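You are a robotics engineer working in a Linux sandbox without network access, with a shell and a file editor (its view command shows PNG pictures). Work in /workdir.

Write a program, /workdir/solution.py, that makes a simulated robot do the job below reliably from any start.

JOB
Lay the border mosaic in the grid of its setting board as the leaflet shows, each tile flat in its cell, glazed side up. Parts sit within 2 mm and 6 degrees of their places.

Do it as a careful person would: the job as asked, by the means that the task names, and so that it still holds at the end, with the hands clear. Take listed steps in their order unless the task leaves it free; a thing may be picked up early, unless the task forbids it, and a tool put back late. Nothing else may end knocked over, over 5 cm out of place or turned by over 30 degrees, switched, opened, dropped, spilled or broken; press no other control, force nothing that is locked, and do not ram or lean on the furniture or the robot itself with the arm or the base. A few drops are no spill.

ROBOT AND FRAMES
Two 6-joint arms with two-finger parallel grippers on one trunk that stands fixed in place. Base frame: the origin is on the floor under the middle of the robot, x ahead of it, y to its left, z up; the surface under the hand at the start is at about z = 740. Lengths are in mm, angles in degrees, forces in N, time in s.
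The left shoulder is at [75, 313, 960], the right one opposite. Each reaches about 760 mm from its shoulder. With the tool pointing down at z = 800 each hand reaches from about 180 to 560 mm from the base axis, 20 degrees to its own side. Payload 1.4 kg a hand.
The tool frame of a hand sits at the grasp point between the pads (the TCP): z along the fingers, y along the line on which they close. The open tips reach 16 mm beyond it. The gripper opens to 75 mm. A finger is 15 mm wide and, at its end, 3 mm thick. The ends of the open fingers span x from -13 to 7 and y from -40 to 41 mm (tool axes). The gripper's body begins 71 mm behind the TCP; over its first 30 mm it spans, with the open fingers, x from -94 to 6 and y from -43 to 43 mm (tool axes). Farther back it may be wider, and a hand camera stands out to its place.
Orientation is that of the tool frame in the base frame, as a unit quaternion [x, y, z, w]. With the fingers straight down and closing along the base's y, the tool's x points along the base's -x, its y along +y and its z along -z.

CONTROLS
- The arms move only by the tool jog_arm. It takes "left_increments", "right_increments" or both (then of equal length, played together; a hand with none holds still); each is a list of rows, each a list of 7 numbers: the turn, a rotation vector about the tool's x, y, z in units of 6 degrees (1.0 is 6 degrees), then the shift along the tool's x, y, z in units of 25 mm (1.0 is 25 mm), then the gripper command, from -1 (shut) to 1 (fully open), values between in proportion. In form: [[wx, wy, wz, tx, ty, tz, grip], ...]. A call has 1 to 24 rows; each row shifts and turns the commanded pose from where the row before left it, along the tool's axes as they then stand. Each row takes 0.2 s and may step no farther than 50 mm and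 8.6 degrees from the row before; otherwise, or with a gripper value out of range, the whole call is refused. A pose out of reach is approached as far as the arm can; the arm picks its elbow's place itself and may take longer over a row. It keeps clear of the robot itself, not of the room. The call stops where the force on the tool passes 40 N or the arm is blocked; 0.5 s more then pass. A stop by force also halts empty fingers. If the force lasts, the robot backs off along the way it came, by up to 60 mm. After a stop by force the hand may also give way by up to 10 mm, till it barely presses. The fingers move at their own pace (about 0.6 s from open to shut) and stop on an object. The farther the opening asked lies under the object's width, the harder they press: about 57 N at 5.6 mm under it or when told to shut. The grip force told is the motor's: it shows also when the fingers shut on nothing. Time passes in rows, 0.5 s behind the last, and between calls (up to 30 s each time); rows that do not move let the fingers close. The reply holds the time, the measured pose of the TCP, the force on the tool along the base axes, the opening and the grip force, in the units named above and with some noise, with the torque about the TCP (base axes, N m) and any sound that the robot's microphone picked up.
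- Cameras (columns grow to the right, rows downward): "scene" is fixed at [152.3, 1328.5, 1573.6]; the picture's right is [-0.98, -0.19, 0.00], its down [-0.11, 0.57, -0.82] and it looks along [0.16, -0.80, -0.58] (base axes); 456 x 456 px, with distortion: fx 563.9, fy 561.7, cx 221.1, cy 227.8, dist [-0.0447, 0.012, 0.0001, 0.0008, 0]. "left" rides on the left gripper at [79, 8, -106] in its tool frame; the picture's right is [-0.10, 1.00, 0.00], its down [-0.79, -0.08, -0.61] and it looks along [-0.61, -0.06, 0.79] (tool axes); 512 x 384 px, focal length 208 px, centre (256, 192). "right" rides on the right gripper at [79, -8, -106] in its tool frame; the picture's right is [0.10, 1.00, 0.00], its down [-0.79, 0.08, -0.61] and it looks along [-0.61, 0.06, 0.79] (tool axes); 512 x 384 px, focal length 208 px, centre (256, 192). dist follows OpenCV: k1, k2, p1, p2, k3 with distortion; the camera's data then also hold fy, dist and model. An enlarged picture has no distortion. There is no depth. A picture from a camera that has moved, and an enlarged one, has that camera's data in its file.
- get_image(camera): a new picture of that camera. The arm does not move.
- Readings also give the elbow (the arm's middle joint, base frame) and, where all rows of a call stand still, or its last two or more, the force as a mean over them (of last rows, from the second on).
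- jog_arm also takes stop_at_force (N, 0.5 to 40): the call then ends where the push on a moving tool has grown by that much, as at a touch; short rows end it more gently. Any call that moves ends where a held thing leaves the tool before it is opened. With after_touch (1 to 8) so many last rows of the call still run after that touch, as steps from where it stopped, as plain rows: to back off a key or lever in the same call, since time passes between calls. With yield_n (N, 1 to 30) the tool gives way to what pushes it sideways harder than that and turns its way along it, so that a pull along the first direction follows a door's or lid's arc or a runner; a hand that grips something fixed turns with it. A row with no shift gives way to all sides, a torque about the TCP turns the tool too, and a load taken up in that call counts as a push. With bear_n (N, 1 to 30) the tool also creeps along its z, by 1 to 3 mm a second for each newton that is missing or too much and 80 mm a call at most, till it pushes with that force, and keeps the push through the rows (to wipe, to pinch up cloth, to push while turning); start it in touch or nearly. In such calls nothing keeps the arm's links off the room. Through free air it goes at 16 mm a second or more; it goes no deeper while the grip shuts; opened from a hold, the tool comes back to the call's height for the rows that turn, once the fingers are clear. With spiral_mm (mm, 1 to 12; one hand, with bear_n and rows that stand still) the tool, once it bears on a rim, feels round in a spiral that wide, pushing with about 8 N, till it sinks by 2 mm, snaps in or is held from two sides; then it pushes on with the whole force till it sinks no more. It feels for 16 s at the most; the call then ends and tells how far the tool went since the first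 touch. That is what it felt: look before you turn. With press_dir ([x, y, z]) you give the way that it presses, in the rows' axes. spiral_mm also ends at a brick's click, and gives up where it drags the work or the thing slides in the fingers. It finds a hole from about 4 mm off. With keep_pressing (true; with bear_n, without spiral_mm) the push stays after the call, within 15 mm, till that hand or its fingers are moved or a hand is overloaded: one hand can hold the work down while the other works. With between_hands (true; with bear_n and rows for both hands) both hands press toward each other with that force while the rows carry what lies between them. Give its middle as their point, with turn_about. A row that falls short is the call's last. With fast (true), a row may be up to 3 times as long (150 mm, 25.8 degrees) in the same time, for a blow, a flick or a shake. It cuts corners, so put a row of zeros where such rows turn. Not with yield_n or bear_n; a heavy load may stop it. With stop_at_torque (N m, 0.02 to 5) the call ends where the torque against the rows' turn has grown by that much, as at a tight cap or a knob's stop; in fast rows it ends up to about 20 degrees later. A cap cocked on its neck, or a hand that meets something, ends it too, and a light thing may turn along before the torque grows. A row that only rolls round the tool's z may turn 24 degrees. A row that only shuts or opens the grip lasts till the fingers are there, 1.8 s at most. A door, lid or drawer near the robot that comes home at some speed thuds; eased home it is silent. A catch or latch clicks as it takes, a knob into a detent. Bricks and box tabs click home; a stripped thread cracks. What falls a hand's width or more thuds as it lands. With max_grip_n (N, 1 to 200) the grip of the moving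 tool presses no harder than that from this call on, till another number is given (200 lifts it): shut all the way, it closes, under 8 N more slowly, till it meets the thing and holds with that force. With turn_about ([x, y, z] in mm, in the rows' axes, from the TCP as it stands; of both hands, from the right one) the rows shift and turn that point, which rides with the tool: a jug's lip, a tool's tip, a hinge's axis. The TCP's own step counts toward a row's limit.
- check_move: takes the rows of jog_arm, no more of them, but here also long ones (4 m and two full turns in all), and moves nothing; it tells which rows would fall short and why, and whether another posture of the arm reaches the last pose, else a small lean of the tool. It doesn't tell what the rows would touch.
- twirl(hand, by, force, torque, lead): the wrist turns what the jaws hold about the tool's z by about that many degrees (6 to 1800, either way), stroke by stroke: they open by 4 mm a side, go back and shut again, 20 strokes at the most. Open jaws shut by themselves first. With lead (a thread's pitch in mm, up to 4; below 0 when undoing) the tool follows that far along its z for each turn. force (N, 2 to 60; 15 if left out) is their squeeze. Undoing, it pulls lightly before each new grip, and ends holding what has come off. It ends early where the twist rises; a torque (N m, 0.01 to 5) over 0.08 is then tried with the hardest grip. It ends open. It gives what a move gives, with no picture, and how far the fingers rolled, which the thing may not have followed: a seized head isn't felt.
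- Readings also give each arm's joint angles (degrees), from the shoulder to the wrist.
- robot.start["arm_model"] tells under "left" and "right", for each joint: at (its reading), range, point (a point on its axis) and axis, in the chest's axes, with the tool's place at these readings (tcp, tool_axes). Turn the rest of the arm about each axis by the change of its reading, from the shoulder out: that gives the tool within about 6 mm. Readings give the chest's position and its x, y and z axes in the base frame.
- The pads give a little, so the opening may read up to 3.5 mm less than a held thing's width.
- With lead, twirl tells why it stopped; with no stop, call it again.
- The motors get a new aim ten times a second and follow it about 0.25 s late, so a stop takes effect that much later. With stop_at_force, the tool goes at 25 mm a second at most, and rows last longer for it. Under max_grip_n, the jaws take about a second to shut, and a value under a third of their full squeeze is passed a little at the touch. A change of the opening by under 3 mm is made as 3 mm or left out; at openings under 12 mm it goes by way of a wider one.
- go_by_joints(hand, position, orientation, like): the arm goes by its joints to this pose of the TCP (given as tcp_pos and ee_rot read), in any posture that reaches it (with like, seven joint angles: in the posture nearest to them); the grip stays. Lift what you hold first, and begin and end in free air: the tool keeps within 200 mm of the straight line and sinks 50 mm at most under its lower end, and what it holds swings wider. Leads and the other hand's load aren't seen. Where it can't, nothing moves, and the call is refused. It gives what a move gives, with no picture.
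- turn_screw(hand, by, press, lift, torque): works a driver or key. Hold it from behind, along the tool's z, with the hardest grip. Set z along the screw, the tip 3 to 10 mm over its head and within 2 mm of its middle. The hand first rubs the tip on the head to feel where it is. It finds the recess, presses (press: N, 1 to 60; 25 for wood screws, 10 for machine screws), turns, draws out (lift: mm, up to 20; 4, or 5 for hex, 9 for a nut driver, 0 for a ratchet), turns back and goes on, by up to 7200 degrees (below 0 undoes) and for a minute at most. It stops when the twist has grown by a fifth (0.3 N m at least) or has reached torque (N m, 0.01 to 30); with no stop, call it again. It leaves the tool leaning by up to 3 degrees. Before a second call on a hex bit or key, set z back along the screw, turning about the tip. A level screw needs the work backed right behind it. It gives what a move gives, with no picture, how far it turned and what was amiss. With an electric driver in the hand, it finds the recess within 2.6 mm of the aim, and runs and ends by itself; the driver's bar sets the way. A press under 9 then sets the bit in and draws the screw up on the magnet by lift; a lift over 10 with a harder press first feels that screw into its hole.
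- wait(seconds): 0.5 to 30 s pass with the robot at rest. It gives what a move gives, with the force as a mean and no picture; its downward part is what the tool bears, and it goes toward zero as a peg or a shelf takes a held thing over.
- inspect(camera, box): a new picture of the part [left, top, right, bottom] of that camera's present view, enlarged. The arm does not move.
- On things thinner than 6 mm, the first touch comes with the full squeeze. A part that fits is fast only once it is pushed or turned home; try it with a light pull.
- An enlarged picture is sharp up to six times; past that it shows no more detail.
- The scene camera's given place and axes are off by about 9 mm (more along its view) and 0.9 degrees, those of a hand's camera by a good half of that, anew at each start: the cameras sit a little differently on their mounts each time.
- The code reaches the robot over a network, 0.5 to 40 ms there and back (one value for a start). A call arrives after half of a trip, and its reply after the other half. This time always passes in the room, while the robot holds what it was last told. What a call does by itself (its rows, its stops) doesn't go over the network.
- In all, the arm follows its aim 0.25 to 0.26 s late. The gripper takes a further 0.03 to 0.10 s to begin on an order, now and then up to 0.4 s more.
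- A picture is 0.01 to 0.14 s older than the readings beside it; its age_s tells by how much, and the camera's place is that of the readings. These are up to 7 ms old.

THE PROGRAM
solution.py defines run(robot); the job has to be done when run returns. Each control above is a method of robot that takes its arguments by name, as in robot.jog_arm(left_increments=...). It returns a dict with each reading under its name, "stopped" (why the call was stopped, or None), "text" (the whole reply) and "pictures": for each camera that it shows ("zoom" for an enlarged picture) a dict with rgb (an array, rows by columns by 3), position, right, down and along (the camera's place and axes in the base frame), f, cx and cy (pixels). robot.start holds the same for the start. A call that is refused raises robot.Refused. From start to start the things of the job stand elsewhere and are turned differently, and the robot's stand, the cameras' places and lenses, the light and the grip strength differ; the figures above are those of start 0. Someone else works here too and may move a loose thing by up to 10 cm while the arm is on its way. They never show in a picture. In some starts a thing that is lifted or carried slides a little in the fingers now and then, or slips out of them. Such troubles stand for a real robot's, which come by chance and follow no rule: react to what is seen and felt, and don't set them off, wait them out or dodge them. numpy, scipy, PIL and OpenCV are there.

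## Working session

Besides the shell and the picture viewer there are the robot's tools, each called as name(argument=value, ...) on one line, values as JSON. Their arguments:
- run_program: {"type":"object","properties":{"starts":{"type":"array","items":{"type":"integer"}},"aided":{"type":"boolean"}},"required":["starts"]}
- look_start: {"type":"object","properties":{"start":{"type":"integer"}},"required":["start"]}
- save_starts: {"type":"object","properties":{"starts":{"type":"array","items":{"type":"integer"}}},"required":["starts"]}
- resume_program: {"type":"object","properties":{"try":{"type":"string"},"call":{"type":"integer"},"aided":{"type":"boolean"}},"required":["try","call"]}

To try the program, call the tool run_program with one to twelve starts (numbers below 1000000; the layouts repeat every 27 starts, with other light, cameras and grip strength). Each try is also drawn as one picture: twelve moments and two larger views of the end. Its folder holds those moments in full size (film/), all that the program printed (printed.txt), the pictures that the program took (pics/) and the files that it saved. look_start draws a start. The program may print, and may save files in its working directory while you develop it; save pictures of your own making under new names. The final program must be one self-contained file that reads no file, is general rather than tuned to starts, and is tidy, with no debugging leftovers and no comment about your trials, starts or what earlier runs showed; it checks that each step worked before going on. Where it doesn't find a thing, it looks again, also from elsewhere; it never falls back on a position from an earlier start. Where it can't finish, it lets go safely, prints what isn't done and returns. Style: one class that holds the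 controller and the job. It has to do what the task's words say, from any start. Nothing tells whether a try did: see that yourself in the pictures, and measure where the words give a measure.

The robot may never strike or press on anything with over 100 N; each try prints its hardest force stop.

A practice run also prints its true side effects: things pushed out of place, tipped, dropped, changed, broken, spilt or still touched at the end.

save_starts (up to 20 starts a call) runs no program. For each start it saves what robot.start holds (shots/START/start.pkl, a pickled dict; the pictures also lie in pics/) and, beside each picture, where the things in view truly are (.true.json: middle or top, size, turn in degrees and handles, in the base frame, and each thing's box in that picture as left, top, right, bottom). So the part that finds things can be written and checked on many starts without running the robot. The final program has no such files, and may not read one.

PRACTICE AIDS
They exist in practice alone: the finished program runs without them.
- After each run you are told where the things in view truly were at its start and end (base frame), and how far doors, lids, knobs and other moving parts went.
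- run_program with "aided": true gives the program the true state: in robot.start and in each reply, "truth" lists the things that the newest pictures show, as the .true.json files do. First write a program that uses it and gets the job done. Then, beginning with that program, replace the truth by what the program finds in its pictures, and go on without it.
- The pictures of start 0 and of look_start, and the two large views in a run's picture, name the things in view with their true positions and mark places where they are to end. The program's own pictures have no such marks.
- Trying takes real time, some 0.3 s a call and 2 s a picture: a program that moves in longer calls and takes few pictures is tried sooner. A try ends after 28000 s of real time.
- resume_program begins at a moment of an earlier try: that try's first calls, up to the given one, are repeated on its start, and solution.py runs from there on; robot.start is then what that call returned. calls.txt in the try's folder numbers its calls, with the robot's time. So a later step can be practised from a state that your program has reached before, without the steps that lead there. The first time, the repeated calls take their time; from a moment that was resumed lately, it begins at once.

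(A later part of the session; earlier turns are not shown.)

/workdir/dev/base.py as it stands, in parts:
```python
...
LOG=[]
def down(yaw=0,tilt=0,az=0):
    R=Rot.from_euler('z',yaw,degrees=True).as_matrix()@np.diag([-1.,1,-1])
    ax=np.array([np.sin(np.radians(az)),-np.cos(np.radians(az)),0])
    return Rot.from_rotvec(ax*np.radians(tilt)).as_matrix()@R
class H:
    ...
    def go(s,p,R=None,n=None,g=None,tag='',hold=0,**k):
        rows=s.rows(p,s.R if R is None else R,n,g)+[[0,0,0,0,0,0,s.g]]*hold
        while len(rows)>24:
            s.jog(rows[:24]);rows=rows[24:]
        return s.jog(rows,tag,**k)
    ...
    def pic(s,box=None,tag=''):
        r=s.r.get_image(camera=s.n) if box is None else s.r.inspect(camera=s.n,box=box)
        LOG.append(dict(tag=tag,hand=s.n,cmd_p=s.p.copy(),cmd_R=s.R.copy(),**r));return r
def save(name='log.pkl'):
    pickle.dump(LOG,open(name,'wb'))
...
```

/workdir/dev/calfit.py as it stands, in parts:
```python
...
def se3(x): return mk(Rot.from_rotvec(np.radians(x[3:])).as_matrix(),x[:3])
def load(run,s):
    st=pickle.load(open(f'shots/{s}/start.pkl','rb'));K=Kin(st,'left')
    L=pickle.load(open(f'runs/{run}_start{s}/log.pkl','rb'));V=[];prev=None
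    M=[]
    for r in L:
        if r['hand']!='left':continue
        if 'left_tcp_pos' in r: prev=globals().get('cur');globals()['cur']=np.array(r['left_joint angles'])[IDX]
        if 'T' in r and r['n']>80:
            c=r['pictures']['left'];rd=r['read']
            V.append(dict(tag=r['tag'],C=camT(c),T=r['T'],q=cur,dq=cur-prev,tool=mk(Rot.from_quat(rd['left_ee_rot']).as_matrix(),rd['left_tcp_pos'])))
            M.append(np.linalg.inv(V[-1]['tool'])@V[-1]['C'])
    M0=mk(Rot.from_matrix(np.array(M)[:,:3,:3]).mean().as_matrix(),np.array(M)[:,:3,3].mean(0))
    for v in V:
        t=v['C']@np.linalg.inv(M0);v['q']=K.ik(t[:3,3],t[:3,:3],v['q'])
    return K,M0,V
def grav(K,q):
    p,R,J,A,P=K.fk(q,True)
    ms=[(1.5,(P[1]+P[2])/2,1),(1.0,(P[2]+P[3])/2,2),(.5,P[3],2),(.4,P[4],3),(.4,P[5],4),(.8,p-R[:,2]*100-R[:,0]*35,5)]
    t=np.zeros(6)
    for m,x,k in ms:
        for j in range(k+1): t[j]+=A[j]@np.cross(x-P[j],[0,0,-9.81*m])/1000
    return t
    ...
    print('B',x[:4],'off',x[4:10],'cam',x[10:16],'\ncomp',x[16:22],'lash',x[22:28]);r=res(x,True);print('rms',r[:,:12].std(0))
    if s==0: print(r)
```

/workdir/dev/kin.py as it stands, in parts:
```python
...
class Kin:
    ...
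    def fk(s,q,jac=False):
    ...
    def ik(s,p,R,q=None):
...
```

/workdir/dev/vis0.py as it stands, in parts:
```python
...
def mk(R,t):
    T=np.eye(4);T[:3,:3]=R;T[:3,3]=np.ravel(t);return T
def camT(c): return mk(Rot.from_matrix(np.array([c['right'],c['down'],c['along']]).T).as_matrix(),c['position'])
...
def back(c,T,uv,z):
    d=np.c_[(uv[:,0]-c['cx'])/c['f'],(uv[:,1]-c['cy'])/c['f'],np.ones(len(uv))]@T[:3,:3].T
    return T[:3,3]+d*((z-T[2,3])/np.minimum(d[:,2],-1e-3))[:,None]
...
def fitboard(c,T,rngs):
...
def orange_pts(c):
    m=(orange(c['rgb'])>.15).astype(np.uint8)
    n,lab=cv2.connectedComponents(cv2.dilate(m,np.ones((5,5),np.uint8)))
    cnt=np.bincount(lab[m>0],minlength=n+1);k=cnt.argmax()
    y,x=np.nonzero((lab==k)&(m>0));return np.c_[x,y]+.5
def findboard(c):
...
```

```bash
cd /workdir; grep -- '->' runs/006_start0/printed.txt | head -28;  grep -- '->' runs/006_start4/printed.txt | head -26
```

```text
  -> 96 0.224 [343.18 259.44 789.24] [  0.72 -15.78 -89.32]
  -> 192 0.348 [353.47 244.94 779.62] [ -3.51  -7.5  -86.62]
  -> 173 0.074 [348.43 257.74 782.18] [ -2.85 -11.45 -85.95]
  -> 147 0.414 [346.71 257.32 790.52] [-15.64  -3.18 -87.19]
  -> 344 0.053 [349.52 262.5  764.9 ] [ -2.99  -1.52 -86.56]
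  -> 221 0.049 [355.6  264.73 770.3 ] [ -2.76  -2.21 -86.67]
  -> 234 0.044 [359.31 261.39 767.44] [ -2.17  -2.45 -86.38]
  -> 248 0.053 [357.67 258.86 768.01] [ -2.89  -2.49 -86.71]
  -> 283 0.056 [351.85 261.54 765.96] [ -3.1   -1.61 -86.47]
  -> 86 0.052 [352.42 257.34 784.6 ] [-21.19  -2.74 -86.72]
  -> 92 0.073 [349.74 257.18 781.03] [-15.46  -2.2  -86.72]
  -> 324 0.047 [352.2  260.38 768.34] [ -3.05  -2.22 -86.7 ]
  -> 283 0.056 [356.55 260.06 767.94] [ -2.13  -2.01 -86.67]
  -> 298 0.047 [360.27 261.02 773.87] [ -3.11  -2.28 -86.33]
  -> 156 0.053 [361.54 263.52 776.8 ] [ -9.69  -1.4  -86.51]
  -> 141 0.131 [361.55 266.52 769.79] [ -3.91   2.19 -85.82]
  -> 131 0.056 [364.24 267.59 779.13] [-16.49  -1.74 -86.6 ]
  -> 147 0.05 [360.69 266.97 778.08] [-11.89  -2.11 -86.49]
  -> 117 0.068 [351.65 268.17 788.1 ] [-18.    -0.85 -86.58]
  -> 171 0.131 [348.91 271.58 787.02] [-20.81  -0.96 -86.91]
  -> 147 0.072 [347.16 272.16 796.06] [-28.84  -0.78 -86.77]
  -> 114 0.086 [345.14 273.11 802.95] [-31.69  -0.29 -86.47]
  -> 150 0.08 [349.09 270.4  789.26] [-27.79  -1.33 -86.71]
  -> 64 0.123 [350.43 271.65 786.78] [-34.02  -2.87 -87.52]
  -> 308 0.043 [347.3  265.61 767.76] [ -2.92  -1.5  -86.65]
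  -> 227 0.039 [341.4  268.95 768.96] [ -2.85  -0.58 -86.41]
  -> 200 0.043 [344.9  270.21 768.93] [ -2.82  -1.48 -86.59]
  -> 389 0.053 [345.68 265.49 771.3 ] [ -3.53  -0.8  -86.06]
  -> 54 0.756 [365.66 105.86 759.78] [19.71  6.74 94.44]
  -> 150 0.137 [367.77 110.03 753.36] [-0.32 12.25 94.69]
  -> 129 0.253 [362.06 110.49 760.67] [-0.87 17.51 94.52]
  -> 202 0.144 [367.72 108.6  757.02] [ 0.57  7.57 95.08]
  -> 439 0.057 [362.7  114.42 756.14] [-2.300e-01  3.000e-02  9.537e+01]
  -> 317 0.056 [370.12 112.53 754.03] [-0.17 -0.17 95.24]
  -> 254 0.052 [371.75 109.95 754.86] [-0.55 -0.18 95.46]
  -> 252 0.053 [368.68 106.13 754.8 ] [2.00e-02 2.60e-01 9.54e+01]
  -> 232 0.045 [373.51 116.5  753.32] [-0.54 -0.39 95.23]
  -> 243 0.038 [373.   115.12 752.93] [-0.25 -0.53 94.99]
  -> 165 0.044 [377.79 118.31 754.7 ] [ 0.31  0.72 95.74]
  -> 408 0.058 [371.17 117.24 754.63] [-0.12 -0.39 95.26]
  -> 393 0.049 [369.17 112.4  750.91] [ 1.45 -0.82 95.01]
  -> 488 0.044 [366.06 108.26 755.42] [-1.000e-01 -2.000e-02  9.538e+01]
  -> 477 0.055 [362.45 108.89 755.81] [-3.000e-02 -3.200e-01  9.543e+01]
  -> 307 0.046 [364.48 107.9  755.97] [ 1.000e-02 -3.400e-01  9.536e+01]
  -> 334 0.039 [364.57 108.92 757.54] [ 0.86  0.34 95.69]
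  -> 62 0.337 [362.89 111.56 752.62] [ 1.36 11.02 94.91]
  -> 305 0.047 [360.78 108.67 755.93] [-0.1  -0.48 95.21]
  -> 130 0.178 [360.5  108.2  753.98] [15.16  8.65 92.73]
  -> 151 0.062 [364.98 111.72 757.8 ] [-0.56 -0.58 95.41]
  -> 104 0.116 [367.7  115.67 784.14] [ -2.73 -13.08  97.19]
  -> 131 0.06 [366.95 107.05 755.64] [-5.49  0.57 95.58]
  -> 87 0.202 [369.29 101.24 737.13] [-10.1    8.4   97.13]
  -> 272 0.048 [362.48 108.75 756.79] [-0.13 -0.13 95.65]
  -> 496 0.055 [359.29 107.27 755.52] [ 0.56 -1.35 95.45]
```

```bash
cd /workdir; sed -i "s/if 'T' in r and r\['n'\]>80:/if 'T' in r and r['n']>220 and r['e']<.075:/; s/if s==0: print(r)/if s==0: print(r[:,:18])/" dev/calfit.py; python3 dev/calfit.py
```

```text
0 24
[[  -0.1    -0.79   -0.61   79.94]
 [   1.     -0.08   -0.06    7.78]
 [  -0.     -0.61    0.79 -106.27]
 [   0.      0.      0.      1.  ]]
B [367.96 275.88 760.09 -89.15] off [ 0.   -0.58  0.07 -2.84  2.09 -2.46] cam [ 1.22 -0.71  5.21  0.16 -0.23 -0.07] 
comp [-0.    0.03  0.04  1.08  1.07 -0.08] lash [0.14 0.04 0.03 0.04 0.04 0.1 ]
rms [0.41 1.35 0.29 0.07 0.11 0.11 0.21 0.17 0.25 0.19 0.08 0.23]
[[  0.13   0.12   0.44  -0.05   0.01  -0.08  -0.05   0.01  -0.11   0.1   -0.06  -0.13   5.8   -8.9   10.7   -1.9    4.6   48.  ]
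 [ -0.6   -5.8    0.06  -0.01  -0.15   0.16   0.86  -0.45   0.61  -0.28  -0.01   1.02 -13.8   11.1  -12.7    3.3   -1.1  -20.9 ]
 [ -0.01  -0.32   0.27   0.01   0.22   0.03   0.1    0.15  -0.23   0.3    0.07   0.13  -4.6  -17.    21.4   -6.     1.    17.5 ]
 [ -0.43   0.71  -0.39  -0.11  -0.22   0.    -0.23  -0.18   0.34  -0.35  -0.16  -0.22   2.6    2.6    0.2   -4.3   -4.3   11.9 ]
 [ -0.57   0.19   0.21  -0.1   -0.03  -0.17  -0.08  -0.14   0.14  -0.04  -0.11  -0.25  13.8    6.3  -10.2    5.4    4.2    6.7 ]
 [  0.64  -0.02   0.13   0.01   0.11  -0.12   0.01   0.23  -0.36   0.26   0.    -0.11  15.5   -2.     3.8   -5.3  -10.2   14.5 ]
 [  0.11   0.94   0.7   -0.21   0.26   0.1   -0.26   0.27  -0.45   0.47  -0.17  -0.15  -9.4   -7.5   -0.8   11.8   10.5  -28.7 ]
 [ -0.89   0.98   0.02  -0.09  -0.07   0.13  -0.25  -0.16   0.26  -0.13  -0.08  -0.14  -6.7   18.9   -8.6    1.9  -10.3   -8.6 ]
 [  0.79   1.44  -0.29   0.07  -0.08   0.28  -0.21   0.09  -0.07  -0.08   0.09   0.06 -17.1    7.6  -11.6    9.2   -7.2   10.  ]
 [  0.52  -1.66  -0.4    0.03  -0.02  -0.16   0.21   0.25  -0.33   0.07   0.03   0.05  10.4    7.4  -19.5   16.5    5.4   18.1 ]
 [ -0.71   0.56  -0.41  -0.07  -0.18   0.03  -0.09  -0.34   0.58  -0.43  -0.04  -0.07  -2.     2.5    1.     7.9   -3.3    4.9 ]
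 [  0.08  -0.17   0.45   0.05  -0.09  -0.03   0.06  -0.1    0.     0.02   0.06   0.03  -2.    -0.5    6.    -5.3    0.2   17.9 ]
 [  0.26  -0.06   0.01  -0.03   0.02  -0.1   -0.01   0.07  -0.1    0.03  -0.04  -0.11  -0.3    1.5   -2.2    0.6    0.     0.1 ]
 [  0.08  -0.14  -0.16   0.04   0.05  -0.07   0.04   0.08  -0.08   0.04   0.03  -0.03   0.    -1.5    2.2   -0.4    0.1    0.1 ]
 [ -0.14   0.08  -0.03   0.05   0.03  -0.11   0.01   0.01  -0.01   0.03   0.05  -0.09  -1.4   -0.3    0.3   -0.1   -0.1   -1.4 ]
 [  0.09   0.63  -0.08   0.02   0.03   0.07  -0.11   0.03  -0.02   0.02   0.01  -0.04   1.3    0.1   -0.1    0.     0.1    1.2 ]
 [  0.17   0.37   0.1    0.01  -0.02   0.02  -0.07  -0.01  -0.02  -0.     0.01  -0.05  -0.1   -0.9   -0.8    1.6   -0.1   -0.1 ]
 [  0.26   0.55  -0.41   0.04   0.03   0.09  -0.09   0.11  -0.04  -0.03   0.04  -0.     0.1    0.8    0.7   -1.4    0.     0.1 ]
 [  0.25   0.91  -0.04   0.04  -0.03   0.2   -0.15  -0.01   0.02  -0.03   0.04   0.05   0.    -0.1    0.3   -0.2    0.1    2.7 ]
 [ -0.25   0.49   0.06   0.04  -0.07  -0.02  -0.06  -0.12   0.14  -0.09   0.04  -0.09   0.2    0.2   -0.2   -0.2    0.    -2.3 ]
 [  0.11   0.15   0.2   -0.01   0.02   0.06  -0.04   0.    -0.06   0.08  -0.01   0.02   1.7   -0.1   -0.5    0.9    3.1    1.6 ]
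 [  0.28   0.25  -0.43   0.16  -0.    -0.1    0.03   0.11  -0.05  -0.05   0.15  -0.07  -1.5    0.1    0.5   -0.8   -2.9   -1.3 ]
 [ -0.19   0.18  -0.09   0.03  -0.1   -0.11  -0.    -0.1    0.15  -0.15   0.04  -0.12  -0.3    2.3   -3.     3.4   -0.2   -0.4 ]
 [  0.03  -0.37  -0.01  -0.06   0.12  -0.06   0.03   0.12  -0.14   0.14  -0.07  -0.02   0.1   -2.     2.6   -3.1    0.    -0.1 ]]
1 37
[[  -0.1    -0.79   -0.61   79.87]
 [   1.     -0.08   -0.06    7.61]
 [  -0.     -0.61    0.79 -106.33]
 [   0.      0.      0.      1.  ]]
B [411.79 144.76 760.27 -90.43] off [ 0.   -0.97  0.87 -2.17 -1.43 -1.93] cam [-0.77 -1.98  3.92 -0.06  0.07  0.15] 
comp [ 0.    0.05 -0.01  1.1  -1.19  0.63] lash [ 0.04  0.03 -0.01  0.    0.07  0.09]
rms [0.4  0.71 0.49 0.12 0.08 0.12 0.11 0.11 0.14 0.12 0.12 0.09]
4 28
[[  -0.1    -0.79   -0.61   79.9 ]
 [   1.     -0.08   -0.06    7.84]
 [   0.     -0.61    0.79 -106.29]
 [   0.      0.      0.      1.  ]]
B [362.24 112.01 760.38  90.24] off [-0.    0.73 -2.04  0.44 -0.45 -4.96] cam [-0.97  0.16 -5.25 -0.38  0.06  0.29] 
comp [-0.   -0.02  0.21  0.51 -0.48 -0.75] lash [0.25 0.09 0.06 0.08 0.15 0.17]
rms [0.99 2.45 0.69 0.15 0.17 0.16 0.39 0.38 0.53 0.3  0.15 0.42]
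```

```bash
cd /workdir; sed -i "s/if s==0: print(r\[:,:18\])/if s==4: print(r[:,:18])/" dev/calfit.py; python3 dev/calfit.py | tail -28; python3 -c "
import pickle
print([r['pictures']['left']['age_s'] for r in pickle.load(open('runs/006_start4/log.pkl','rb')) if r.get('pictures')])"
```

```text
[[  0.04  -1.25  -0.53  -0.04  -0.42  -0.05   0.24  -0.17   0.34  -0.56   0.17   0.19   7.3   -4.     6.3   -0.4    4.    48.9 ]
 [ -0.31  -0.61   0.92  -0.2    0.07   0.24  -0.    -0.12  -0.     0.12  -0.22   0.23 -13.7    3.8   -4.7    1.7   -1.4  -20.7 ]
 [ -0.76   7.37   0.14  -0.12  -0.11  -0.14  -1.33  -0.65   0.8   -0.28  -0.07  -1.47   1.4  -16.8   24.2   -8.4    1.4   23.5 ]
 [ -0.36   6.96   0.54  -0.17  -0.34  -0.09  -1.2   -0.78   0.96  -0.49  -0.12  -1.28   1.5    3.4   -1.5   -5.4   -2.6   10.6 ]
 [  0.03  -1.24   0.48  -0.28   0.3    0.25   0.06   0.18  -0.32   0.4   -0.31   0.31 -11.6    7.    -5.4    0.8    1.5  -18.  ]
 [ -1.51  -3.14   0.92  -0.36   0.03  -0.01   0.36  -0.29   0.28  -0.02  -0.37   0.35   2.2    4.    -3.4    0.6    1.2  -11.4 ]
 [ -0.98  -0.55   0.34  -0.27  -0.14   0.21   0.01  -0.39   0.48  -0.31  -0.22   0.22  -6.   -11.6    6.    13.3    8.1  -25.5 ]
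 [ -1.     0.77   2.72  -0.06  -0.27   0.24  -0.14  -0.81   0.59  -0.08  -0.04   0.1   -9.8   14.5   -4.2   -3.2  -14.1  -11.4 ]
 [ -2.67   1.06  -0.2    0.17   0.05  -0.4    0.12  -0.41   0.74  -0.2    0.13  -0.29  20.7    1.3  -11.     2.4   13.9   -8.4 ]
 [ -1.29   1.52  -0.57   0.12  -0.2   -0.12   0.    -0.46   0.87  -0.53   0.21  -0.11   3.7    2.7   -5.8    6.5    0.5    1.1 ]
 [  0.35  -1.22  -0.28  -0.02   0.08   0.11   0.09   0.28  -0.42   0.19  -0.05   0.2   -5.1    5.    -9.     0.8    0.   -44.3 ]
 [ -0.67  -2.23  -0.13   0.08  -0.04  -0.01   0.36   0.05  -0.07  -0.04   0.13   0.34  -1.5   -9.8   19.9  -17.8   -8.1   11.  ]
 [  2.67   0.74   0.16   0.17  -0.17   0.24  -0.2    0.37  -0.69   0.26   0.23   0.05  -8.9   -1.     7.5   -4.     0.6  -13.6 ]
 [  0.74  -3.94  -0.19  -0.08   0.1    0.17   0.33   0.79  -1.35   0.61  -0.12   0.49  -1.8   -0.2  -11.5   11.9   -0.4   23.2 ]
 [  1.11   3.95   0.15   0.01  -0.08   0.2   -0.52  -0.34   0.55  -0.25   0.1   -0.31  -1.4    1.9    1.5    6.9   -6.7    5.  ]
 [  1.13   0.89   0.06   0.15   0.18   0.05  -0.19   0.24  -0.44   0.43   0.04  -0.14  -0.6   -1.2    7.    -5.8    0.5   19.  ]
 [  0.86  -0.47  -0.35   0.08   0.2   -0.09  -0.02   0.39  -0.56   0.38  -0.03  -0.1   -0.6    0.9   -1.6    0.3    0.    -0.3 ]
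 [  0.02  -1.16   0.14   0.11   0.11  -0.15   0.17   0.21  -0.41   0.35   0.04   0.03   0.5   -0.9    1.8   -0.5    0.     0.2 ]
 [ -0.05  -0.39  -0.45   0.08   0.01  -0.14   0.09   0.13  -0.11   0.02   0.07  -0.05  -1.2   -0.7    1.    -0.3    0.    -0.9 ]
 [  0.1   -1.67  -0.37   0.11   0.06  -0.04   0.26   0.28  -0.38   0.21   0.07   0.22   1.2    0.3   -0.6    0.1    0.     0.9 ]
 [  1.31  -0.41  -0.36   0.06  -0.12   0.04   0.01   0.21  -0.27  -0.02   0.11   0.05  -0.1   -0.6   -0.8    1.6    0.     0.  ]
 [ -0.04  -0.49  -0.85   0.15   0.07  -0.02   0.12   0.23  -0.18   0.08   0.1    0.09   0.     0.7    0.4   -1.3    0.     0.  ]
 [  0.46  -0.28  -0.76   0.13   0.13   0.1    0.03   0.31  -0.31   0.19   0.05   0.13   0.    -0.1    0.6   -0.4   -0.1    3.  ]
 [  0.35  -0.34  -0.28   0.13   0.03  -0.17   0.06   0.2   -0.27   0.17   0.1   -0.12   0.     0.3   -0.8    0.4    0.    -2.4 ]
 [ -0.2   -1.32  -0.61   0.1   -0.02   0.02   0.24   0.18  -0.14   0.     0.09   0.26   1.1    0.6   -1.6    2.1    2.5    0.7 ]
 [  0.09  -0.64  -0.48   0.03   0.12  -0.13   0.06   0.23  -0.25   0.14  -0.03  -0.07  -1.2   -0.6    1.8   -2.2   -2.5   -1.  ]
 [  0.2   -0.88  -0.13  -0.16  -0.2   -0.18   0.08  -0.03   0.1   -0.31  -0.04  -0.1   -0.7    1.9   -3.1    3.7   -1.5   -0.5 ]
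 [  0.4   -1.05  -0.43  -0.03   0.24  -0.06   0.05   0.37  -0.47   0.29  -0.14  -0.01   0.6   -1.7    3.    -3.6    1.3    0.2 ]]
[0.098, 0.103, 0.111, 0.085, 0.102, 0.09, 0.108, 0.092, 0.089, 0.086, 0.107, 0.105, 0.113, 0.11, 0.11, 0.116, 0.092, 0.11, 0.086, 0.093, 0.101, 0.098, 0.095, 0.103, 0.102, 0.087, 0.108, 0.11, 0.093, 0.11, 0.093, 0.109, 0.115, 0.088, 0.095, 0.111, 0.117, 0.09, 0.107, 0.114]
```

```bash
cd /workdir; cat dev/kin.py dev/base.py dev/vis0.py > solution.py; cat >> solution.py <<'E'
def run(robot):
    import builtins;pr=builtins.print;builtins.print=lambda *a,**k:None
    L=H(robot,'left');K=Kin(robot.start,'left');Rr=H(robot,'right')
    Rr.go([300,-450,960],down(-20))
    c=robot.start['pictures']['left'];b=np.median(back(c,camT(c),orange_pts(c),765),axis=0)
    L.go([b[0]+40,b[1],910],down(),hold=3)
    c=L.pic()['pictures']['left'];T,n,e=findboard(c);B=camT(c)@T;b=B[:3,3]
    def shot(tag,big=False):
        nonlocal B
        r=L.pic(tag=tag);c=r['pictures']['left'];T0=np.linalg.inv(camT(c))@B
        S=[fitboard(c,T0@mk(np.eye(3),[dx,dy,0]),[2,2,1.5,1,1]) for dx in ((-8,-4,0,4,8) if big else (0,)) for dy in ((-4,0,4) if big else (0,))]
        T,n,e=max(S,key=lambda s:s[1])
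        B=camT(c)@T
        LOG[-1].update(T=T,n=n,e=e,read={k:v for k,v in L.last.items() if k.startswith('left')},qc=K.ik(L.p,L.R))
    L.go(b+[20,0,120],down(30));shot('a',True)
    L.go(b+[0,0,80],down(60));shot('a',True)
    L.go(b+[0,-10,55],down(75));shot('a',True)
    for k in range(3):
        time.sleep(.5);shot('drift')
    q=K.ik(L.p,L.R)
    for s in [1]*8+[-1]*14+[1]*8:
        q=q+s*np.array([.2,.15,.15,.3,.3,.3]);L.go(*K.fk(q),n=1);shot('step')
    for k in range(2):
        time.sleep(1);shot('drift')
    for dq,n in [(2,1),(-2,1),(2,4),(-2,4),(2,10),(-2,10),(-2,10),(2,10)]:
        q=q+dq*np.array([1,0,0,0,0,1]);L.go(*K.fk(q),n=n);shot(f'j{dq}_{n}',True);time.sleep(1);shot('drift')
    for r in LOG:
        for c in r.get('pictures',{}).values(): c.pop('rgb',None)
    save()
E
cat > dev/lash.py <<'E'
import sys;sys.path.insert(0,'dev')
from calfit import *
run,s=sys.argv[1],sys.argv[2]
st=pickle.load(open(f'shots/{s}/start.pkl','rb'));K=Kin(st,'left')
L=[r for r in pickle.load(open(f'runs/{run}_start{s}/log.pkl','rb')) if 'T' in r]
M=np.array([np.linalg.inv(mk(Rot.from_quat(r['read']['left_ee_rot']).as_matrix(),r['read']['left_tcp_pos']))@camT(r['pictures']['left']) for r in L])
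M0=mk(Rot.from_matrix(M[:,:3,:3]).mean().as_matrix(),M[:,:3,3].mean(0));Mi=np.linalg.inv(M0)
r=L[2];B=camT(r['pictures']['left'])@r['T'];q0=r['qc']
for r in L[2:]:
    a=camT(r['pictures']['left'])@Mi;b=B@np.linalg.inv(r['T'])@Mi
    qr=K.ik(a[:3,3],a[:3,:3],q0);qt=K.ik(b[:3,3],b[:3,:3],q0)
    print(r['tag'].ljust(6),r['n'],'%5.2f'%(r['qc']-q0)[0],'rd-cmd',qr-r['qc'],'true-rd',qt-qr,b[:3,3]-a[:3,3])
E
```

```text
(no output)
```

run_program(starts=[4])

```text
start 4: the program ran to its end; ended at 61 s after 98 calls; force stops 0; side effects: none; picture: runs/007_start4/film.png
truly, at the start (base frame, mm): wide bar tile middle [556.0, -240.0, 745.0], turned 125.0 degrees; lozenge tile middle [534.0, -109.0, 745.0], turned -65.0 degrees; narrow bar tile middle [572.0, 396.0, 745.0], turned 166.0 degrees; narrow bar tile middle [606.0, -353.0, 745.0], turned 13.0 degrees; corner tile middle [293.0, -145.0, 745.0], turned 86.0 degrees; corner tile middle [260.0, -331.0, 745.0], turned 96.0 degrees; corner tile middle [304.0, 371.0, 745.0], turned -112.0 degrees; corner tile middle [230.0, 463.0, 745.0], turned -129.0 degrees; pencil tile middle [514.0, 222.0, 747.0], turned -63.0 degrees; pencil tile middle [221.0, 76.0, 747.0], turned 67.0 degrees; wide bar tile middle [225.0, 559.0, 745.0], turned -99.0 degrees; lozenge tile middle [349.0, 452.0, 745.0], turned 77.0 degrees; narrow bar tile middle [440.0, -219.0, 745.0], turned 108.0 degrees; narrow bar tile middle [401.0, -332.0, 745.0], turned 22.0 degrees; corner tile middle [431.0, 397.0, 745.0], turned 73.0 degrees; corner tile middle [217.0, 195.0, 745.0], turned 105.0 degrees
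truly, at the end (base frame, mm): wide bar tile middle [556.0, -240.0, 745.0], turned 125.0 degrees; lozenge tile middle [534.0, -109.0, 745.0], turned -65.0 degrees; narrow bar tile middle [572.0, 396.0, 745.0], turned 166.0 degrees; narrow bar tile middle [606.0, -353.0, 745.0], turned 13.0 degrees; corner tile middle [293.0, -145.0, 745.0], turned 86.0 degrees; corner tile middle [260.0, -331.0, 745.0], turned 96.0 degrees; corner tile middle [304.0, 371.0, 745.0], turned -112.0 degrees; corner tile middle [230.0, 463.0, 745.0], turned -129.0 degrees; pencil tile middle [514.0, 222.0, 747.0], turned -63.0 degrees; pencil tile middle [221.0, 76.0, 747.0], turned 67.0 degrees; wide bar tile middle [225.0, 559.0, 745.0], turned -99.0 degrees; lozenge tile middle [349.0, 452.0, 745.0], turned 77.0 degrees; narrow bar tile middle [440.0, -219.0, 745.0], turned 108.0 degrees; narrow bar tile middle [401.0, -332.0, 745.0], turned 22.0 degrees; corner tile middle [431.0, 397.0, 745.0], turned 73.0 degrees; corner tile middle [217.0, 195.0, 745.0], turned 105.0 degrees
```

```bash
cd /workdir; python3 dev/lash.py 007 4
```

```text
a      276  0.00 rd-cmd [-0.29  0.17 -0.57  0.59  0.15 -0.33] true-rd [-0. -0.  0.  0.  0.  0.] [0. 0. 0.]
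drift  279  0.00 rd-cmd [-0.3   0.15 -0.57  0.63  0.14 -0.38] true-rd [ 0.07 -0.07  0.16 -0.22  0.07  0.25] [ 0.09 -0.24 -0.2 ]
drift  279  0.00 rd-cmd [-0.3   0.16 -0.58  0.63  0.14 -0.38] true-rd [ 0.08 -0.05  0.11 -0.16  0.09  0.28] [ 0.08 -0.3  -0.18]
drift  276  0.00 rd-cmd [-0.3   0.17 -0.57  0.62  0.14 -0.38] true-rd [ 0.1  -0.08  0.13 -0.17  0.11  0.3 ] [ 0.03 -0.33 -0.1 ]
step   278  0.20 rd-cmd [-0.23  0.05 -0.12  0.06  0.01 -0.55] true-rd [ 0.12  0.01  0.08 -0.26  0.05  0.31] [ 0.33 -0.8  -0.37]
step   273  0.40 rd-cmd [-0.07  0.02 -0.14  0.14 -0.03 -0.27] true-rd [ 0.07  0.01  0.16 -0.4  -0.1   0.33] [ 0.4  -0.95 -0.55]
step   272  0.60 rd-cmd [-0.06 -0.06  0.03  0.05 -0.16 -0.11] true-rd [-0.01  0.08 -0.02 -0.38 -0.22  0.29] [ 1.35 -1.28 -0.21]
step   266  0.80 rd-cmd [-0.01  0.06 -0.26  0.3  -0.12 -0.23] true-rd [ 0.14  0.25 -0.23 -0.17 -0.18  0.34] [ 0.97 -2.02 -0.51]
step   272  1.00 rd-cmd [-0.16 -0.16  0.14 -0.14 -0.36 -0.11] true-rd [ 0.11  0.41 -0.52  0.1  -0.31  0.27] [ 1.2  -2.36 -0.31]
step   265  1.20 rd-cmd [-0.03 -0.09 -0.04 -0.01 -0.   -0.23] true-rd [ 0.13  0.31 -0.32 -0.21 -0.37  0.37] [ 1.33 -2.74 -0.44]
step   267  1.40 rd-cmd [-0.   -0.11  0.03 -0.03 -0.06  0.15] true-rd [ 0.2   0.34 -0.39 -0.12 -0.29  0.43] [ 1.22 -2.84 -0.46]
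step   269  1.60 rd-cmd [-0.11 -0.09  0.22 -0.34 -0.22 -0.19] true-rd [ 0.22  0.4  -0.42 -0.14 -0.35  0.48] [ 1.16 -3.2  -0.7 ]
step   268  1.40 rd-cmd [-0.1   0.    0.18 -0.15 -0.18 -0.02] true-rd [ 0.34  0.55 -0.65  0.21 -0.29  0.43] [ 0.53 -3.47 -0.77]
step   263  1.20 rd-cmd [-0.04 -0.1   0.25 -0.12  0.02  0.22] true-rd [ 0.49  0.53 -0.58  0.17 -0.09  0.5 ] [ 0.15 -3.65 -0.98]
step   268  1.00 rd-cmd [-0.05  0.04  0.1  -0.08  0.14  0.09] true-rd [ 0.59  0.53 -0.8   0.46 -0.02  0.44] [ 0.04 -4.1  -0.24]
step   267  0.80 rd-cmd [ 0.05  0.05  0.06 -0.07  0.3   0.3 ] true-rd [ 0.5   0.39 -0.41  0.22 -0.07  0.47] [-0.75 -3.21 -0.76]
step   276  0.60 rd-cmd [-0.05  0.06 -0.   -0.    0.15  0.02] true-rd [ 0.6   0.33 -0.47  0.2   0.35  0.49] [ 0.01 -2.99 -0.51]
step   274  0.40 rd-cmd [ 0.    0.19 -0.01 -0.09  0.21  0.29] true-rd [ 0.43  0.27 -0.38  0.29  0.07  0.34] [-0.59 -2.48 -0.26]
step   276  0.20 rd-cmd [ 0.03  0.19 -0.25  0.17  0.36  0.09] true-rd [ 0.5   0.31 -0.25  0.13  0.19  0.4 ] [-0.88 -2.4  -1.07]
step   276  0.00 rd-cmd [ 0.23 -0.09  0.25 -0.01  0.3   0.46] true-rd [ 0.41  0.12  0.   -0.16  0.2   0.36] [-0.62 -1.9  -0.85]
step   281 -0.20 rd-cmd [ 0.12  0.08  0.1  -0.19  0.23  0.1 ] true-rd [ 0.43 -0.02  0.11 -0.2   0.28  0.35] [-0.74 -1.72 -0.49]
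step   280 -0.40 rd-cmd [ 0.06  0.27 -0.21  0.06  0.44  0.27] true-rd [ 0.36  0.07 -0.02  0.01  0.19  0.27] [-0.88 -1.47 -0.5 ]
step   288 -0.60 rd-cmd [ 0.08  0.19  0.06 -0.21  0.35  0.04] true-rd [ 0.38 -0.07  0.2  -0.19  0.35  0.28] [-1.02 -1.1  -0.61]
step   288 -0.80 rd-cmd [ 0.08  0.02  0.45 -0.46  0.29  0.25] true-rd [ 0.42 -0.19  0.36 -0.34  0.51  0.32] [-1.03 -0.82 -0.57]
step   296 -1.00 rd-cmd [0.17 0.04 0.09 0.16 0.49 0.43] true-rd [ 0.29 -0.11  0.25 -0.2   0.43  0.2 ] [-0.81 -0.35 -0.6 ]
step   296 -1.20 rd-cmd [ 0.   -0.02  0.13 -0.05  0.36  0.02] true-rd [ 0.39 -0.32  0.57 -0.32  0.57  0.25] [-1.86 -0.07 -0.62]
step   292 -1.00 rd-cmd [-0.07 -0.07  0.17 -0.04  0.07 -0.19] true-rd [ 0.27 -0.3   0.45 -0.37  0.53  0.23] [-0.75  0.1  -0.3 ]
step   290 -0.80 rd-cmd [-0.07 -0.22  0.53 -0.46  0.02  0.08] true-rd [ 0.09 -0.14  0.18 -0.14  0.35  0.24] [ 0.07  0.49 -0.08]
step   288 -0.60 rd-cmd [-0.12 -0.32  0.56 -0.59 -0.06 -0.21] true-rd [ 0.07 -0.12  0.18 -0.2   0.27  0.24] [ 0.2   0.29 -0.15]
step   288 -0.40 rd-cmd [ 0.09 -0.3   0.49 -0.36  0.04  0.19] true-rd [ 0.12 -0.14  0.26 -0.33  0.26  0.29] [ 0.15 -0.03 -0.26]
step   281 -0.20 rd-cmd [-0.02 -0.21  0.47 -0.58 -0.03 -0.15] true-rd [ 0.14 -0.18  0.29 -0.37  0.26  0.36] [ 0.22 -0.17 -0.14]
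step   280  0.00 rd-cmd [-0.03 -0.24  0.22 -0.2   0.06 -0.36] true-rd [ 0.07  0.14 -0.19  0.05  0.01  0.22] [ 0.55 -0.68 -0.12]
step   277  0.20 rd-cmd [-0.09 -0.11  0.37 -0.39 -0.03 -0.17] true-rd [ 0.21 -0.08  0.15 -0.3  -0.03  0.36] [-0.11 -1.49 -0.02]
step   277  0.40 rd-cmd [-0.14 -0.09  0.21 -0.13  0.02 -0.4 ] true-rd [ 0.14  0.08 -0.06 -0.19 -0.01  0.36] [ 0.61 -1.29 -0.25]
drift  276  0.40 rd-cmd [-0.14 -0.11  0.21 -0.13  0.01 -0.41] true-rd [ 0.15  0.12 -0.1  -0.15 -0.01  0.35] [ 0.62 -1.32 -0.31]
drift  274  0.40 rd-cmd [-0.13 -0.09  0.17 -0.12  0.01 -0.4 ] true-rd [ 0.16  0.08 -0.04 -0.19  0.01  0.36] [ 0.51 -1.26 -0.33]
j2_1   284  2.40 rd-cmd [-0.14  0.02  0.06 -0.06 -0.02 -0.41] true-rd [ 0.13  0.34 -0.4  -0.05  0.04  0.27] [ 1.53 -1.56 -0.56]
drift  285  2.40 rd-cmd [-0.13  0.01  0.07 -0.07 -0.03 -0.42] true-rd [ 0.12  0.36 -0.46  0.    0.03  0.28] [ 1.65 -1.58 -0.51]
j-2_1  273  0.40 rd-cmd [-0.14  0.08 -0.16  0.12  0.01 -0.2 ] true-rd [ 0.51  0.34 -0.28  0.03 -0.15  0.47] [-0.86 -3.58 -0.87]
drift  278  0.40 rd-cmd [-0.13  0.14 -0.14 -0.01 -0.03 -0.14] true-rd [ 0.37  0.28 -0.34  0.1  -0.08  0.3 ] [-0.16 -2.75 -0.35]
j2_4   288  2.40 rd-cmd [-0.23  0.07 -0.06  0.08 -0.07 -0.4 ] true-rd [ 0.11  0.39 -0.41  0.    0.03  0.31] [ 1.35 -1.38 -0.84]
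drift  289  2.40 rd-cmd [-0.23  0.07 -0.07  0.09 -0.07 -0.41] true-rd [ 0.12  0.4  -0.43  0.03  0.03  0.31] [ 1.33 -1.42 -0.81]
j-2_4  278  0.40 rd-cmd [ 0.11  0.03 -0.05  0.08 -0.04  0.23] true-rd [ 0.44  0.24 -0.23 -0.08  0.02  0.36] [-0.09 -2.9  -0.61]
drift  278  0.40 rd-cmd [ 0.11  0.04 -0.05  0.07 -0.04  0.24] true-rd [ 0.4   0.25 -0.27 -0.05 -0.03  0.31] [-0.03 -2.84 -0.5 ]
j2_10  288  2.40 rd-cmd [-0.02  0.01 -0.01  0.05 -0.06 -0.17] true-rd [ 0.06  0.39 -0.47  0.01  0.04  0.25] [ 1.79 -1.25 -0.65]
drift  289  2.40 rd-cmd [-0.03  0.02 -0.04  0.07 -0.06 -0.18] true-rd [ 0.06  0.42 -0.49  0.03  0.01  0.24] [ 1.72 -1.29 -0.73]
j-2_10 273  0.40 rd-cmd [-0.12 -0.02  0.2  -0.04 -0.04 -0.01] true-rd [ 0.53  0.1   0.   -0.25  0.04  0.44] [-0.74 -3.13 -0.6 ]
drift  276  0.40 rd-cmd [-0.12 -0.04  0.2  -0.02 -0.04  0.01] true-rd [ 0.48  0.17 -0.1  -0.15  0.04  0.42] [-0.52 -2.93 -0.66]
j-2_10 272 -1.60 rd-cmd [-0.21  0.06 -0.16  0.02  0.01 -0.07] true-rd [ 0.43  0.07 -0.03  0.01 -0.17  0.34] [-1.38 -2.81 -0.21]
drift  270 -1.60 rd-cmd [-0.23  0.07 -0.12  0.04  0.01 -0.08] true-rd [ 0.44  0.02  0.04 -0.07 -0.13  0.36] [-1.36 -2.77 -0.17]
j2_10  273  0.40 rd-cmd [-0.18  0.08  0.   -0.07 -0.03 -0.32] true-rd [ 0.13  0.14 -0.16 -0.03 -0.01  0.29] [ 0.49 -1.13 -0.24]
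drift  272  0.40 rd-cmd [-0.17  0.08  0.01 -0.1  -0.03 -0.29] true-rd [ 0.13  0.16 -0.23  0.04 -0.    0.29] [ 0.61 -1.17 -0.11]
```

```bash
cd /workdir; cat > dev/lash.py <<'E'
import sys;sys.path.insert(0,'dev')
from calfit import *
s=4
K,M0,V=load('006',s);K,M1,V2=load('007',s);Mi=np.linalg.inv(M0)
for v in V+V2: v['g']=grav(K,v['q'])
B0=V[0]['C']@V[0]['T'];y0=np.degrees(np.arctan2(B0[1,0],B0[0,0]))
def res(x,VV,full=False):
    o=[];B=se3(np.r_[x[:3],0,0,x[3]])
    for v in VV:
        q=v['q']+x[4:10]+x[16:22]*v['g']
        p,R,J,_,_=K.fk(q,True);b=B@np.linalg.inv(v['T'])@np.linalg.inv(M0@se3(x[10:16]))
        e=np.r_[b[:3,3]-p,np.degrees(Rot.from_matrix(b[:3,:3]@R.T).as_rotvec())]
        if full: o.append(np.r_[e,np.degrees(np.linalg.solve(J,np.r_[e[:3],np.radians(e[3:])])),v['q']-V2[0]['q']])
        else:o.append(e*[1,1,1,4,4,4])
    if full:return np.array(o)
    return np.r_[np.ravel(o),x[4:10]/5,x[10:13]/10,x[13:16]/1,x[16:22]/5,(x[2]-760)/1]
x=np.r_[B0[:3,3],y0,np.zeros(18)];x=least_squares(res,x,args=(V[:16]+V2[::6],),loss='cauchy').x
print('B',x[:4],'off',x[4:10],'cam',x[10:16],'\ncomp',x[16:22]);print(res(x,V[:16],True)[:,:12])
for v,r in zip(V2,res(x,V2,True)): print(v['tag'].ljust(6),r[:3],r[6:12],r[12:])
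E
python3 dev/lash.py
```

```text
B [360.5  116.83 760.    90.66] off [-0.49 -1.66  0.65  0.4  -0.48 -5.07] cam [-1.92 -2.41 -2.47 -0.35  0.11  0.28] 
comp [-0.    0.09 -0.07  1.48  0.51  0.53]
[[ 0.45  0.78 -1.06 -0.06 -0.13  0.02 -0.14 -0.04  0.32 -0.42  0.01 -0.11]
 [-0.39  0.23  0.79 -0.08  0.08  0.16 -0.07 -0.11  0.01  0.16 -0.1   0.09]
 [-0.08  9.85  0.08 -0.16  0.34 -0.07 -1.94 -0.29  0.39  0.21 -0.24 -2.  ]
 [ 0.26 10.28  0.4   0.02 -0.19  0.   -1.76 -0.71  0.83 -0.2  -0.03 -1.76]
 [ 0.69 -0.83  0.78 -0.46  0.32  0.17 -0.11  0.29 -0.52  0.5  -0.49  0.07]
 [-0.04  0.08  1.25 -0.54  0.01  0.41 -0.28 -0.21  0.1   0.05 -0.53  0.13]
 [-0.41 -0.58  0.01 -0.39  0.09  0.13 -0.09 -0.06  0.15 -0.11 -0.4   0.04]
 [-0.58  2.82  3.12 -0.04 -0.06  0.17 -0.46 -0.6   0.17  0.44  0.   -0.3 ]
 [-1.43  3.16  0.06 -0.04  0.05  0.01 -0.33 -0.53  0.87 -0.32 -0.05 -0.32]
 [-0.45  3.76 -0.19 -0.05 -0.14 -0.05 -0.4  -0.6   1.04 -0.58  0.05 -0.44]
 [ 0.18 -1.63  0.02 -0.07 -0.03  0.03  0.16  0.13 -0.25  0.06 -0.05  0.19]
 [-0.04 -1.72 -0.85  0.1  -0.13 -0.4   0.31  0.19 -0.12 -0.13  0.13 -0.11]
 [ 2.03 -0.18 -0.1   0.14  0.04  0.17 -0.09  0.53 -0.86  0.43  0.1   0.08]
 [-0.11 -3.56 -0.69  0.    0.03 -0.25  0.41  0.52 -0.76  0.27 -0.01  0.16]
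 [ 0.71  4.7   1.14  0.02 -0.15 -0.23 -0.51 -0.53  0.64 -0.15  0.21 -0.71]
 [ 0.18 -0.28 -0.05  0.04  0.29 -0.37 -0.03  0.32 -0.5   0.45 -0.1  -0.4 ]]
a      [-1.31 21.95  0.16] [-2.74 -2.16  3.36 -1.19  0.11 -3.04] [0. 0. 0. 0. 0. 0.]
a      [-0.96 20.25 -0.51] [-2.83 -1.62  2.61 -0.91  0.09 -2.94] [  0.14  -4.97  16.95 -12.2    0.04  30.09]
a      [ 0.1  19.91  0.25] [-2.94 -1.42  2.22 -0.64 -0.04 -3.05] [  1.52  -3.38  21.07 -17.89   0.02  46.56]
drift  [ 0.17 19.67  0.05] [-2.87 -1.51  2.39 -0.87  0.03 -2.81] [  1.51  -3.39  21.07 -17.85   0.02  46.51]
drift  [ 0.16 19.61  0.07] [-2.86 -1.48  2.35 -0.81  0.04 -2.78] [  1.51  -3.39  21.07 -17.85   0.02  46.51]
drift  [ 0.1  19.58  0.15] [-2.84 -1.52  2.37 -0.82  0.06 -2.76] [  1.51  -3.38  21.07 -17.86   0.02  46.51]
step   [ 0.3  19.42 -0.1 ] [-2.85 -1.48  2.4  -0.94  0.05 -2.79] [  1.77  -3.35  21.67 -18.12   0.18  46.65]
step   [ 0.22 19.61 -0.26] [-2.92 -1.55  2.58 -1.12 -0.01 -2.78] [  2.14  -3.23  21.8  -17.74   0.45  47.22]
step   [ 1.07 19.56  0.09] [-3.01 -1.52  2.45 -1.11 -0.05 -2.84] [  2.34  -3.16  22.12 -17.52   0.61  47.68]
step   [ 0.55 19.12 -0.17] [-2.85 -1.43  2.37 -0.98  0.09 -2.77] [  2.6   -2.89  21.99 -16.97   0.96  47.86]
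step   [ 0.76 19.05  0.04] [-2.91 -1.28  2.08 -0.69  0.03 -2.87] [  2.64  -2.95  22.53 -17.12   1.01  48.28]
step   [ 0.84 18.9  -0.03] [-2.9  -1.46  2.41 -1.11  0.04 -2.79] [  2.97  -2.73  22.5  -16.69   1.67  48.46]
step   [ 0.67 19.14 -0.01] [-2.85 -1.5   2.44 -1.07  0.22 -2.74] [  3.2   -2.61  22.72 -16.4    1.92  49.14]
step   [ 0.57 19.09 -0.22] [-2.85 -1.46  2.45 -1.1   0.24 -2.72] [  3.3   -2.44  23.06 -16.41   2.06  49.1 ]
step   [-0.07 18.67 -0.3 ] [-2.71 -1.28  2.19 -0.72  0.27 -2.74] [  3.11  -2.49  22.88 -16.53   1.8   48.97]
step   [-0.39 18.24 -0.53] [-2.55 -1.3   2.23 -0.78  0.38 -2.67] [  2.97  -2.74  22.79 -16.79   1.69  48.91]
step   [-0.48 17.45  0.18] [-2.42 -1.26  1.97 -0.48  0.37 -2.7 ] [  2.76  -2.76  22.49 -17.06   1.52  48.48]
step   [-1.19 18.1  -0.36] [-2.51 -1.36  2.29 -0.69  0.23 -2.67] [  2.65  -2.89  22.3  -17.34   1.37  48.39]
step   [-0.35 17.95 -0.14] [-2.38 -1.37  2.15 -0.68  0.55 -2.63] [  2.35  -3.03  22.09 -17.58   0.93  47.81]
step   [-0.9  18.21  0.08] [-2.53 -1.36  2.15 -0.53  0.2  -2.75] [  2.21  -3.06  21.93 -17.97   0.68  47.78]
step   [-1.13 17.98 -0.74] [-2.45 -1.29  2.24 -0.69  0.24 -2.67] [  2.04  -3.2   21.55 -18.01   0.53  47.28]
step   [-0.83 18.37 -0.55] [-2.56 -1.45  2.44 -0.92  0.15 -2.73] [  2.04  -3.64  21.89 -18.49   0.17  47.35]
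step   [-0.86 18.11 -0.2 ] [-2.52 -1.51  2.44 -0.91  0.11 -2.71] [  1.72  -3.62  21.59 -18.96  -0.2   46.69]
step   [-0.91 18.02 -0.23] [-2.55 -1.36  2.23 -0.68 -0.02 -2.75] [  1.46  -3.58  21.13 -19.02  -0.29  46.57]
step   [-0.96 18.15 -0.35] [-2.54 -1.45  2.38 -0.84  0.02 -2.74] [  1.29  -3.81  21.25 -19.59  -0.67  46.03]
step   [-0.86 18.24 -0.31] [-2.52 -1.52  2.46 -0.93  0.09 -2.71] [  1.08  -4.13  21.49 -20.13  -1.03  45.94]
step   [-0.57 18.44 -0.36] [-2.61 -1.4   2.28 -0.77 -0.03 -2.8 ] [  0.97  -4.25  20.98 -19.82  -1.14  45.82]
step   [-1.46 18.42 -0.37] [-2.52 -1.54  2.48 -0.83 -0.   -2.74] [  0.61  -4.46  20.87 -20.32  -1.56  45.11]
step   [-0.41 18.8  -0.08] [-2.65 -1.53  2.39 -0.86  0.03 -2.78] [  0.74  -4.36  21.06 -20.02  -1.56  45.2 ]
step   [ 0.39 19.41  0.14] [-2.85 -1.4   2.16 -0.64 -0.08 -2.8 ] [  0.94  -4.36  21.57 -20.13  -1.3   45.77]
step   [ 0.47 19.42  0.08] [-2.89 -1.4   2.2  -0.72 -0.12 -2.81] [  1.08  -4.32  21.75 -19.97  -1.09  45.78]
step   [ 0.25 19.5  -0.01] [-2.85 -1.53  2.43 -0.93 -0.02 -2.79] [  1.49  -4.15  21.83 -19.43  -0.68  46.48]
step   [ 0.29 19.55  0.12] [-2.85 -1.6   2.5  -1.01  0.04 -2.73] [  1.59  -3.91  21.97 -19.36  -0.45  46.44]
step   [ 0.55 19.29  0.15] [-2.9  -1.32  2.08 -0.61 -0.09 -2.87] [  1.78  -3.79  21.86 -18.67  -0.06  46.54]
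step   [-0.24 18.88  0.27] [-2.79 -1.6   2.51 -0.99 -0.05 -2.76] [  1.92  -3.51  22.16 -18.56   0.14  47.02]
step   [ 0.49 19.32  0.06] [-2.86 -1.48  2.36 -0.92  0.08 -2.77] [  2.07  -3.34  22.15 -18.     0.5   47.09]
drift  [ 0.49 19.28 -0.  ] [-2.86 -1.44  2.31 -0.88  0.08 -2.77] [  2.07  -3.36  22.15 -18.01   0.49  47.08]
drift  [ 0.38 19.34 -0.02] [-2.85 -1.48  2.38 -0.93  0.09 -2.76] [  2.07  -3.33  22.11 -17.99   0.49  47.09]
j2_1   [ 0.36 19.4  -0.21] [-2.79 -1.55  2.54 -1.    0.12 -2.77] [  4.07  -3.23  22.   -17.94   0.45  49.08]
drift  [ 0.48 19.37 -0.16] [-2.8  -1.52  2.48 -0.95  0.12 -2.76] [  4.07  -3.24  22.01 -17.95   0.45  49.07]
j-2_1  [-1.23 17.08 -0.56] [-2.45 -1.27  2.21 -0.72 -0.02 -2.62] [  2.06  -3.16  21.78 -17.75   0.48  47.29]
drift  [-0.48 17.82 -0.05] [-2.59 -1.31  2.13 -0.66  0.03 -2.78] [  2.07  -3.11  21.8  -17.89   0.45  47.35]
j2_4   [ 0.21 19.58 -0.49] [-2.8  -1.49  2.51 -0.93  0.14 -2.73] [  3.97  -3.18  21.88 -17.79   0.41  49.09]
drift  [ 0.19 19.54 -0.46] [-2.79 -1.48  2.49 -0.9   0.14 -2.72] [  3.97  -3.18  21.88 -17.79   0.41  49.09]
j-2_4  [-0.53 17.79 -0.29] [-2.53 -1.39  2.31 -0.86  0.13 -2.73] [  2.32  -3.22  21.89 -17.79   0.43  47.73]
drift  [-0.47 17.85 -0.19] [-2.57 -1.38  2.27 -0.82  0.08 -2.78] [  2.32  -3.2   21.89 -17.8    0.43  47.73]
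j2_10  [ 0.56 19.72 -0.3 ] [-2.85 -1.51  2.5  -0.94  0.13 -2.79] [  4.19  -3.23  21.94 -17.83   0.42  49.32]
drift  [ 0.49 19.68 -0.38] [-2.84 -1.48  2.48 -0.92  0.11 -2.79] [  4.18  -3.23  21.9  -17.8    0.41  49.31]
j-2_10 [-1.05 17.66 -0.28] [-2.48 -1.51  2.49 -1.01  0.15 -2.69] [  2.08  -3.27  22.14 -17.92   0.44  47.48]
drift  [-0.82 17.84 -0.34] [-2.52 -1.43  2.38 -0.9   0.16 -2.7 ] [  2.08  -3.29  22.15 -17.9    0.43  47.5 ]
j-2_10 [-0.64 17.4   0.05] [-2.6  -1.17  1.9  -0.52 -0.05 -2.81] [ -0.    -3.19  21.79 -17.85   0.48  45.42]
drift  [-0.61 17.47  0.09] [-2.59 -1.23  1.97 -0.6  -0.01 -2.8 ] [ -0.02  -3.17  21.82 -17.84   0.49  45.42]
j2_10  [ 0.35 19.43  0.07] [-2.86 -1.41  2.25 -0.76  0.1  -2.81] [  2.02  -3.17  21.94 -17.94   0.45  47.18]
drift  [ 0.45 19.37  0.19] [-2.85 -1.39  2.19 -0.69  0.1  -2.81] [  2.04  -3.17  21.95 -17.97   0.44  47.2 ]
```

```bash
cd /workdir; cat dev/kin.py dev/base.py > solution.py; cat >> solution.py <<'E'
def run(robot):
    import builtins;builtins.print=lambda *a,**k:None
    L=H(robot,'left');K=Kin(robot.start,'left');Rr=H(robot,'right')
    Rr.go([300,-450,960],down(-20))
    L.go([370,220,850],down(60));L.go([370,220,810],down(80),hold=2)
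    for k in range(3): L.go(L.p,tag='zero')
    for k in range(10): L.go(L.p+[.02,0,0],tag='x.02')
    for k in range(14): L.go(L.p+[.2,0,0],tag='x.2')
    for k in range(14): L.go(L.p+[-.2,0,0],tag='-x.2')
    for k in range(14): L.go(L.p+[0,.2,0],tag='y.2')
    for k in range(14): L.go(L.p+[0,-.2,0],tag='-y.2')
    for n in (1,4,10):
        for k in range(5):
            L.go(L.p+[0,0,8],n=2,tag='up');L.go(L.p-[0,0,8],n=n,tag=f'down{n}')
    for k in range(4):
        L.go(L.p+[0,0,8],n=2,tag='up');L.go(L.p-[0,0,8],n=4,tag=f'downF',stop_at_force=6)
    rng=np.random.default_rng(0)
    for k in range(8):
        t=L.mp+rng.uniform(-3,3,3)
        for i in range(6):
            L.go(L.p+(t-L.mp)*(1 if i==0 else .7),tag=f'loop');LOG[-1]['t']=t
    save()
E
cat > dev/micro.py <<'E'
import sys,pickle,numpy as np
np.set_printoptions(precision=2,suppress=True,linewidth=220)
from scipy.spatial.transform import Rotation as Rot
last=None
for r in pickle.load(open(sys.argv[1]+'/log.pkl','rb')):
    if r['hand']!='left':continue
    p=np.array(r['left_tcp_pos']);e=np.degrees(Rot.from_matrix(Rot.from_quat(r['left_ee_rot']).as_matrix()@r['cmd_R'].T).as_rotvec())
    print(r['tag'],r['time_s'],p-r['t'] if 't' in r else p,'e',(p-r['cmd_p']).round(1),e.round(1),r['left_contact_force'],r['stopped'] or '')
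E
```

```text
(no output)
```

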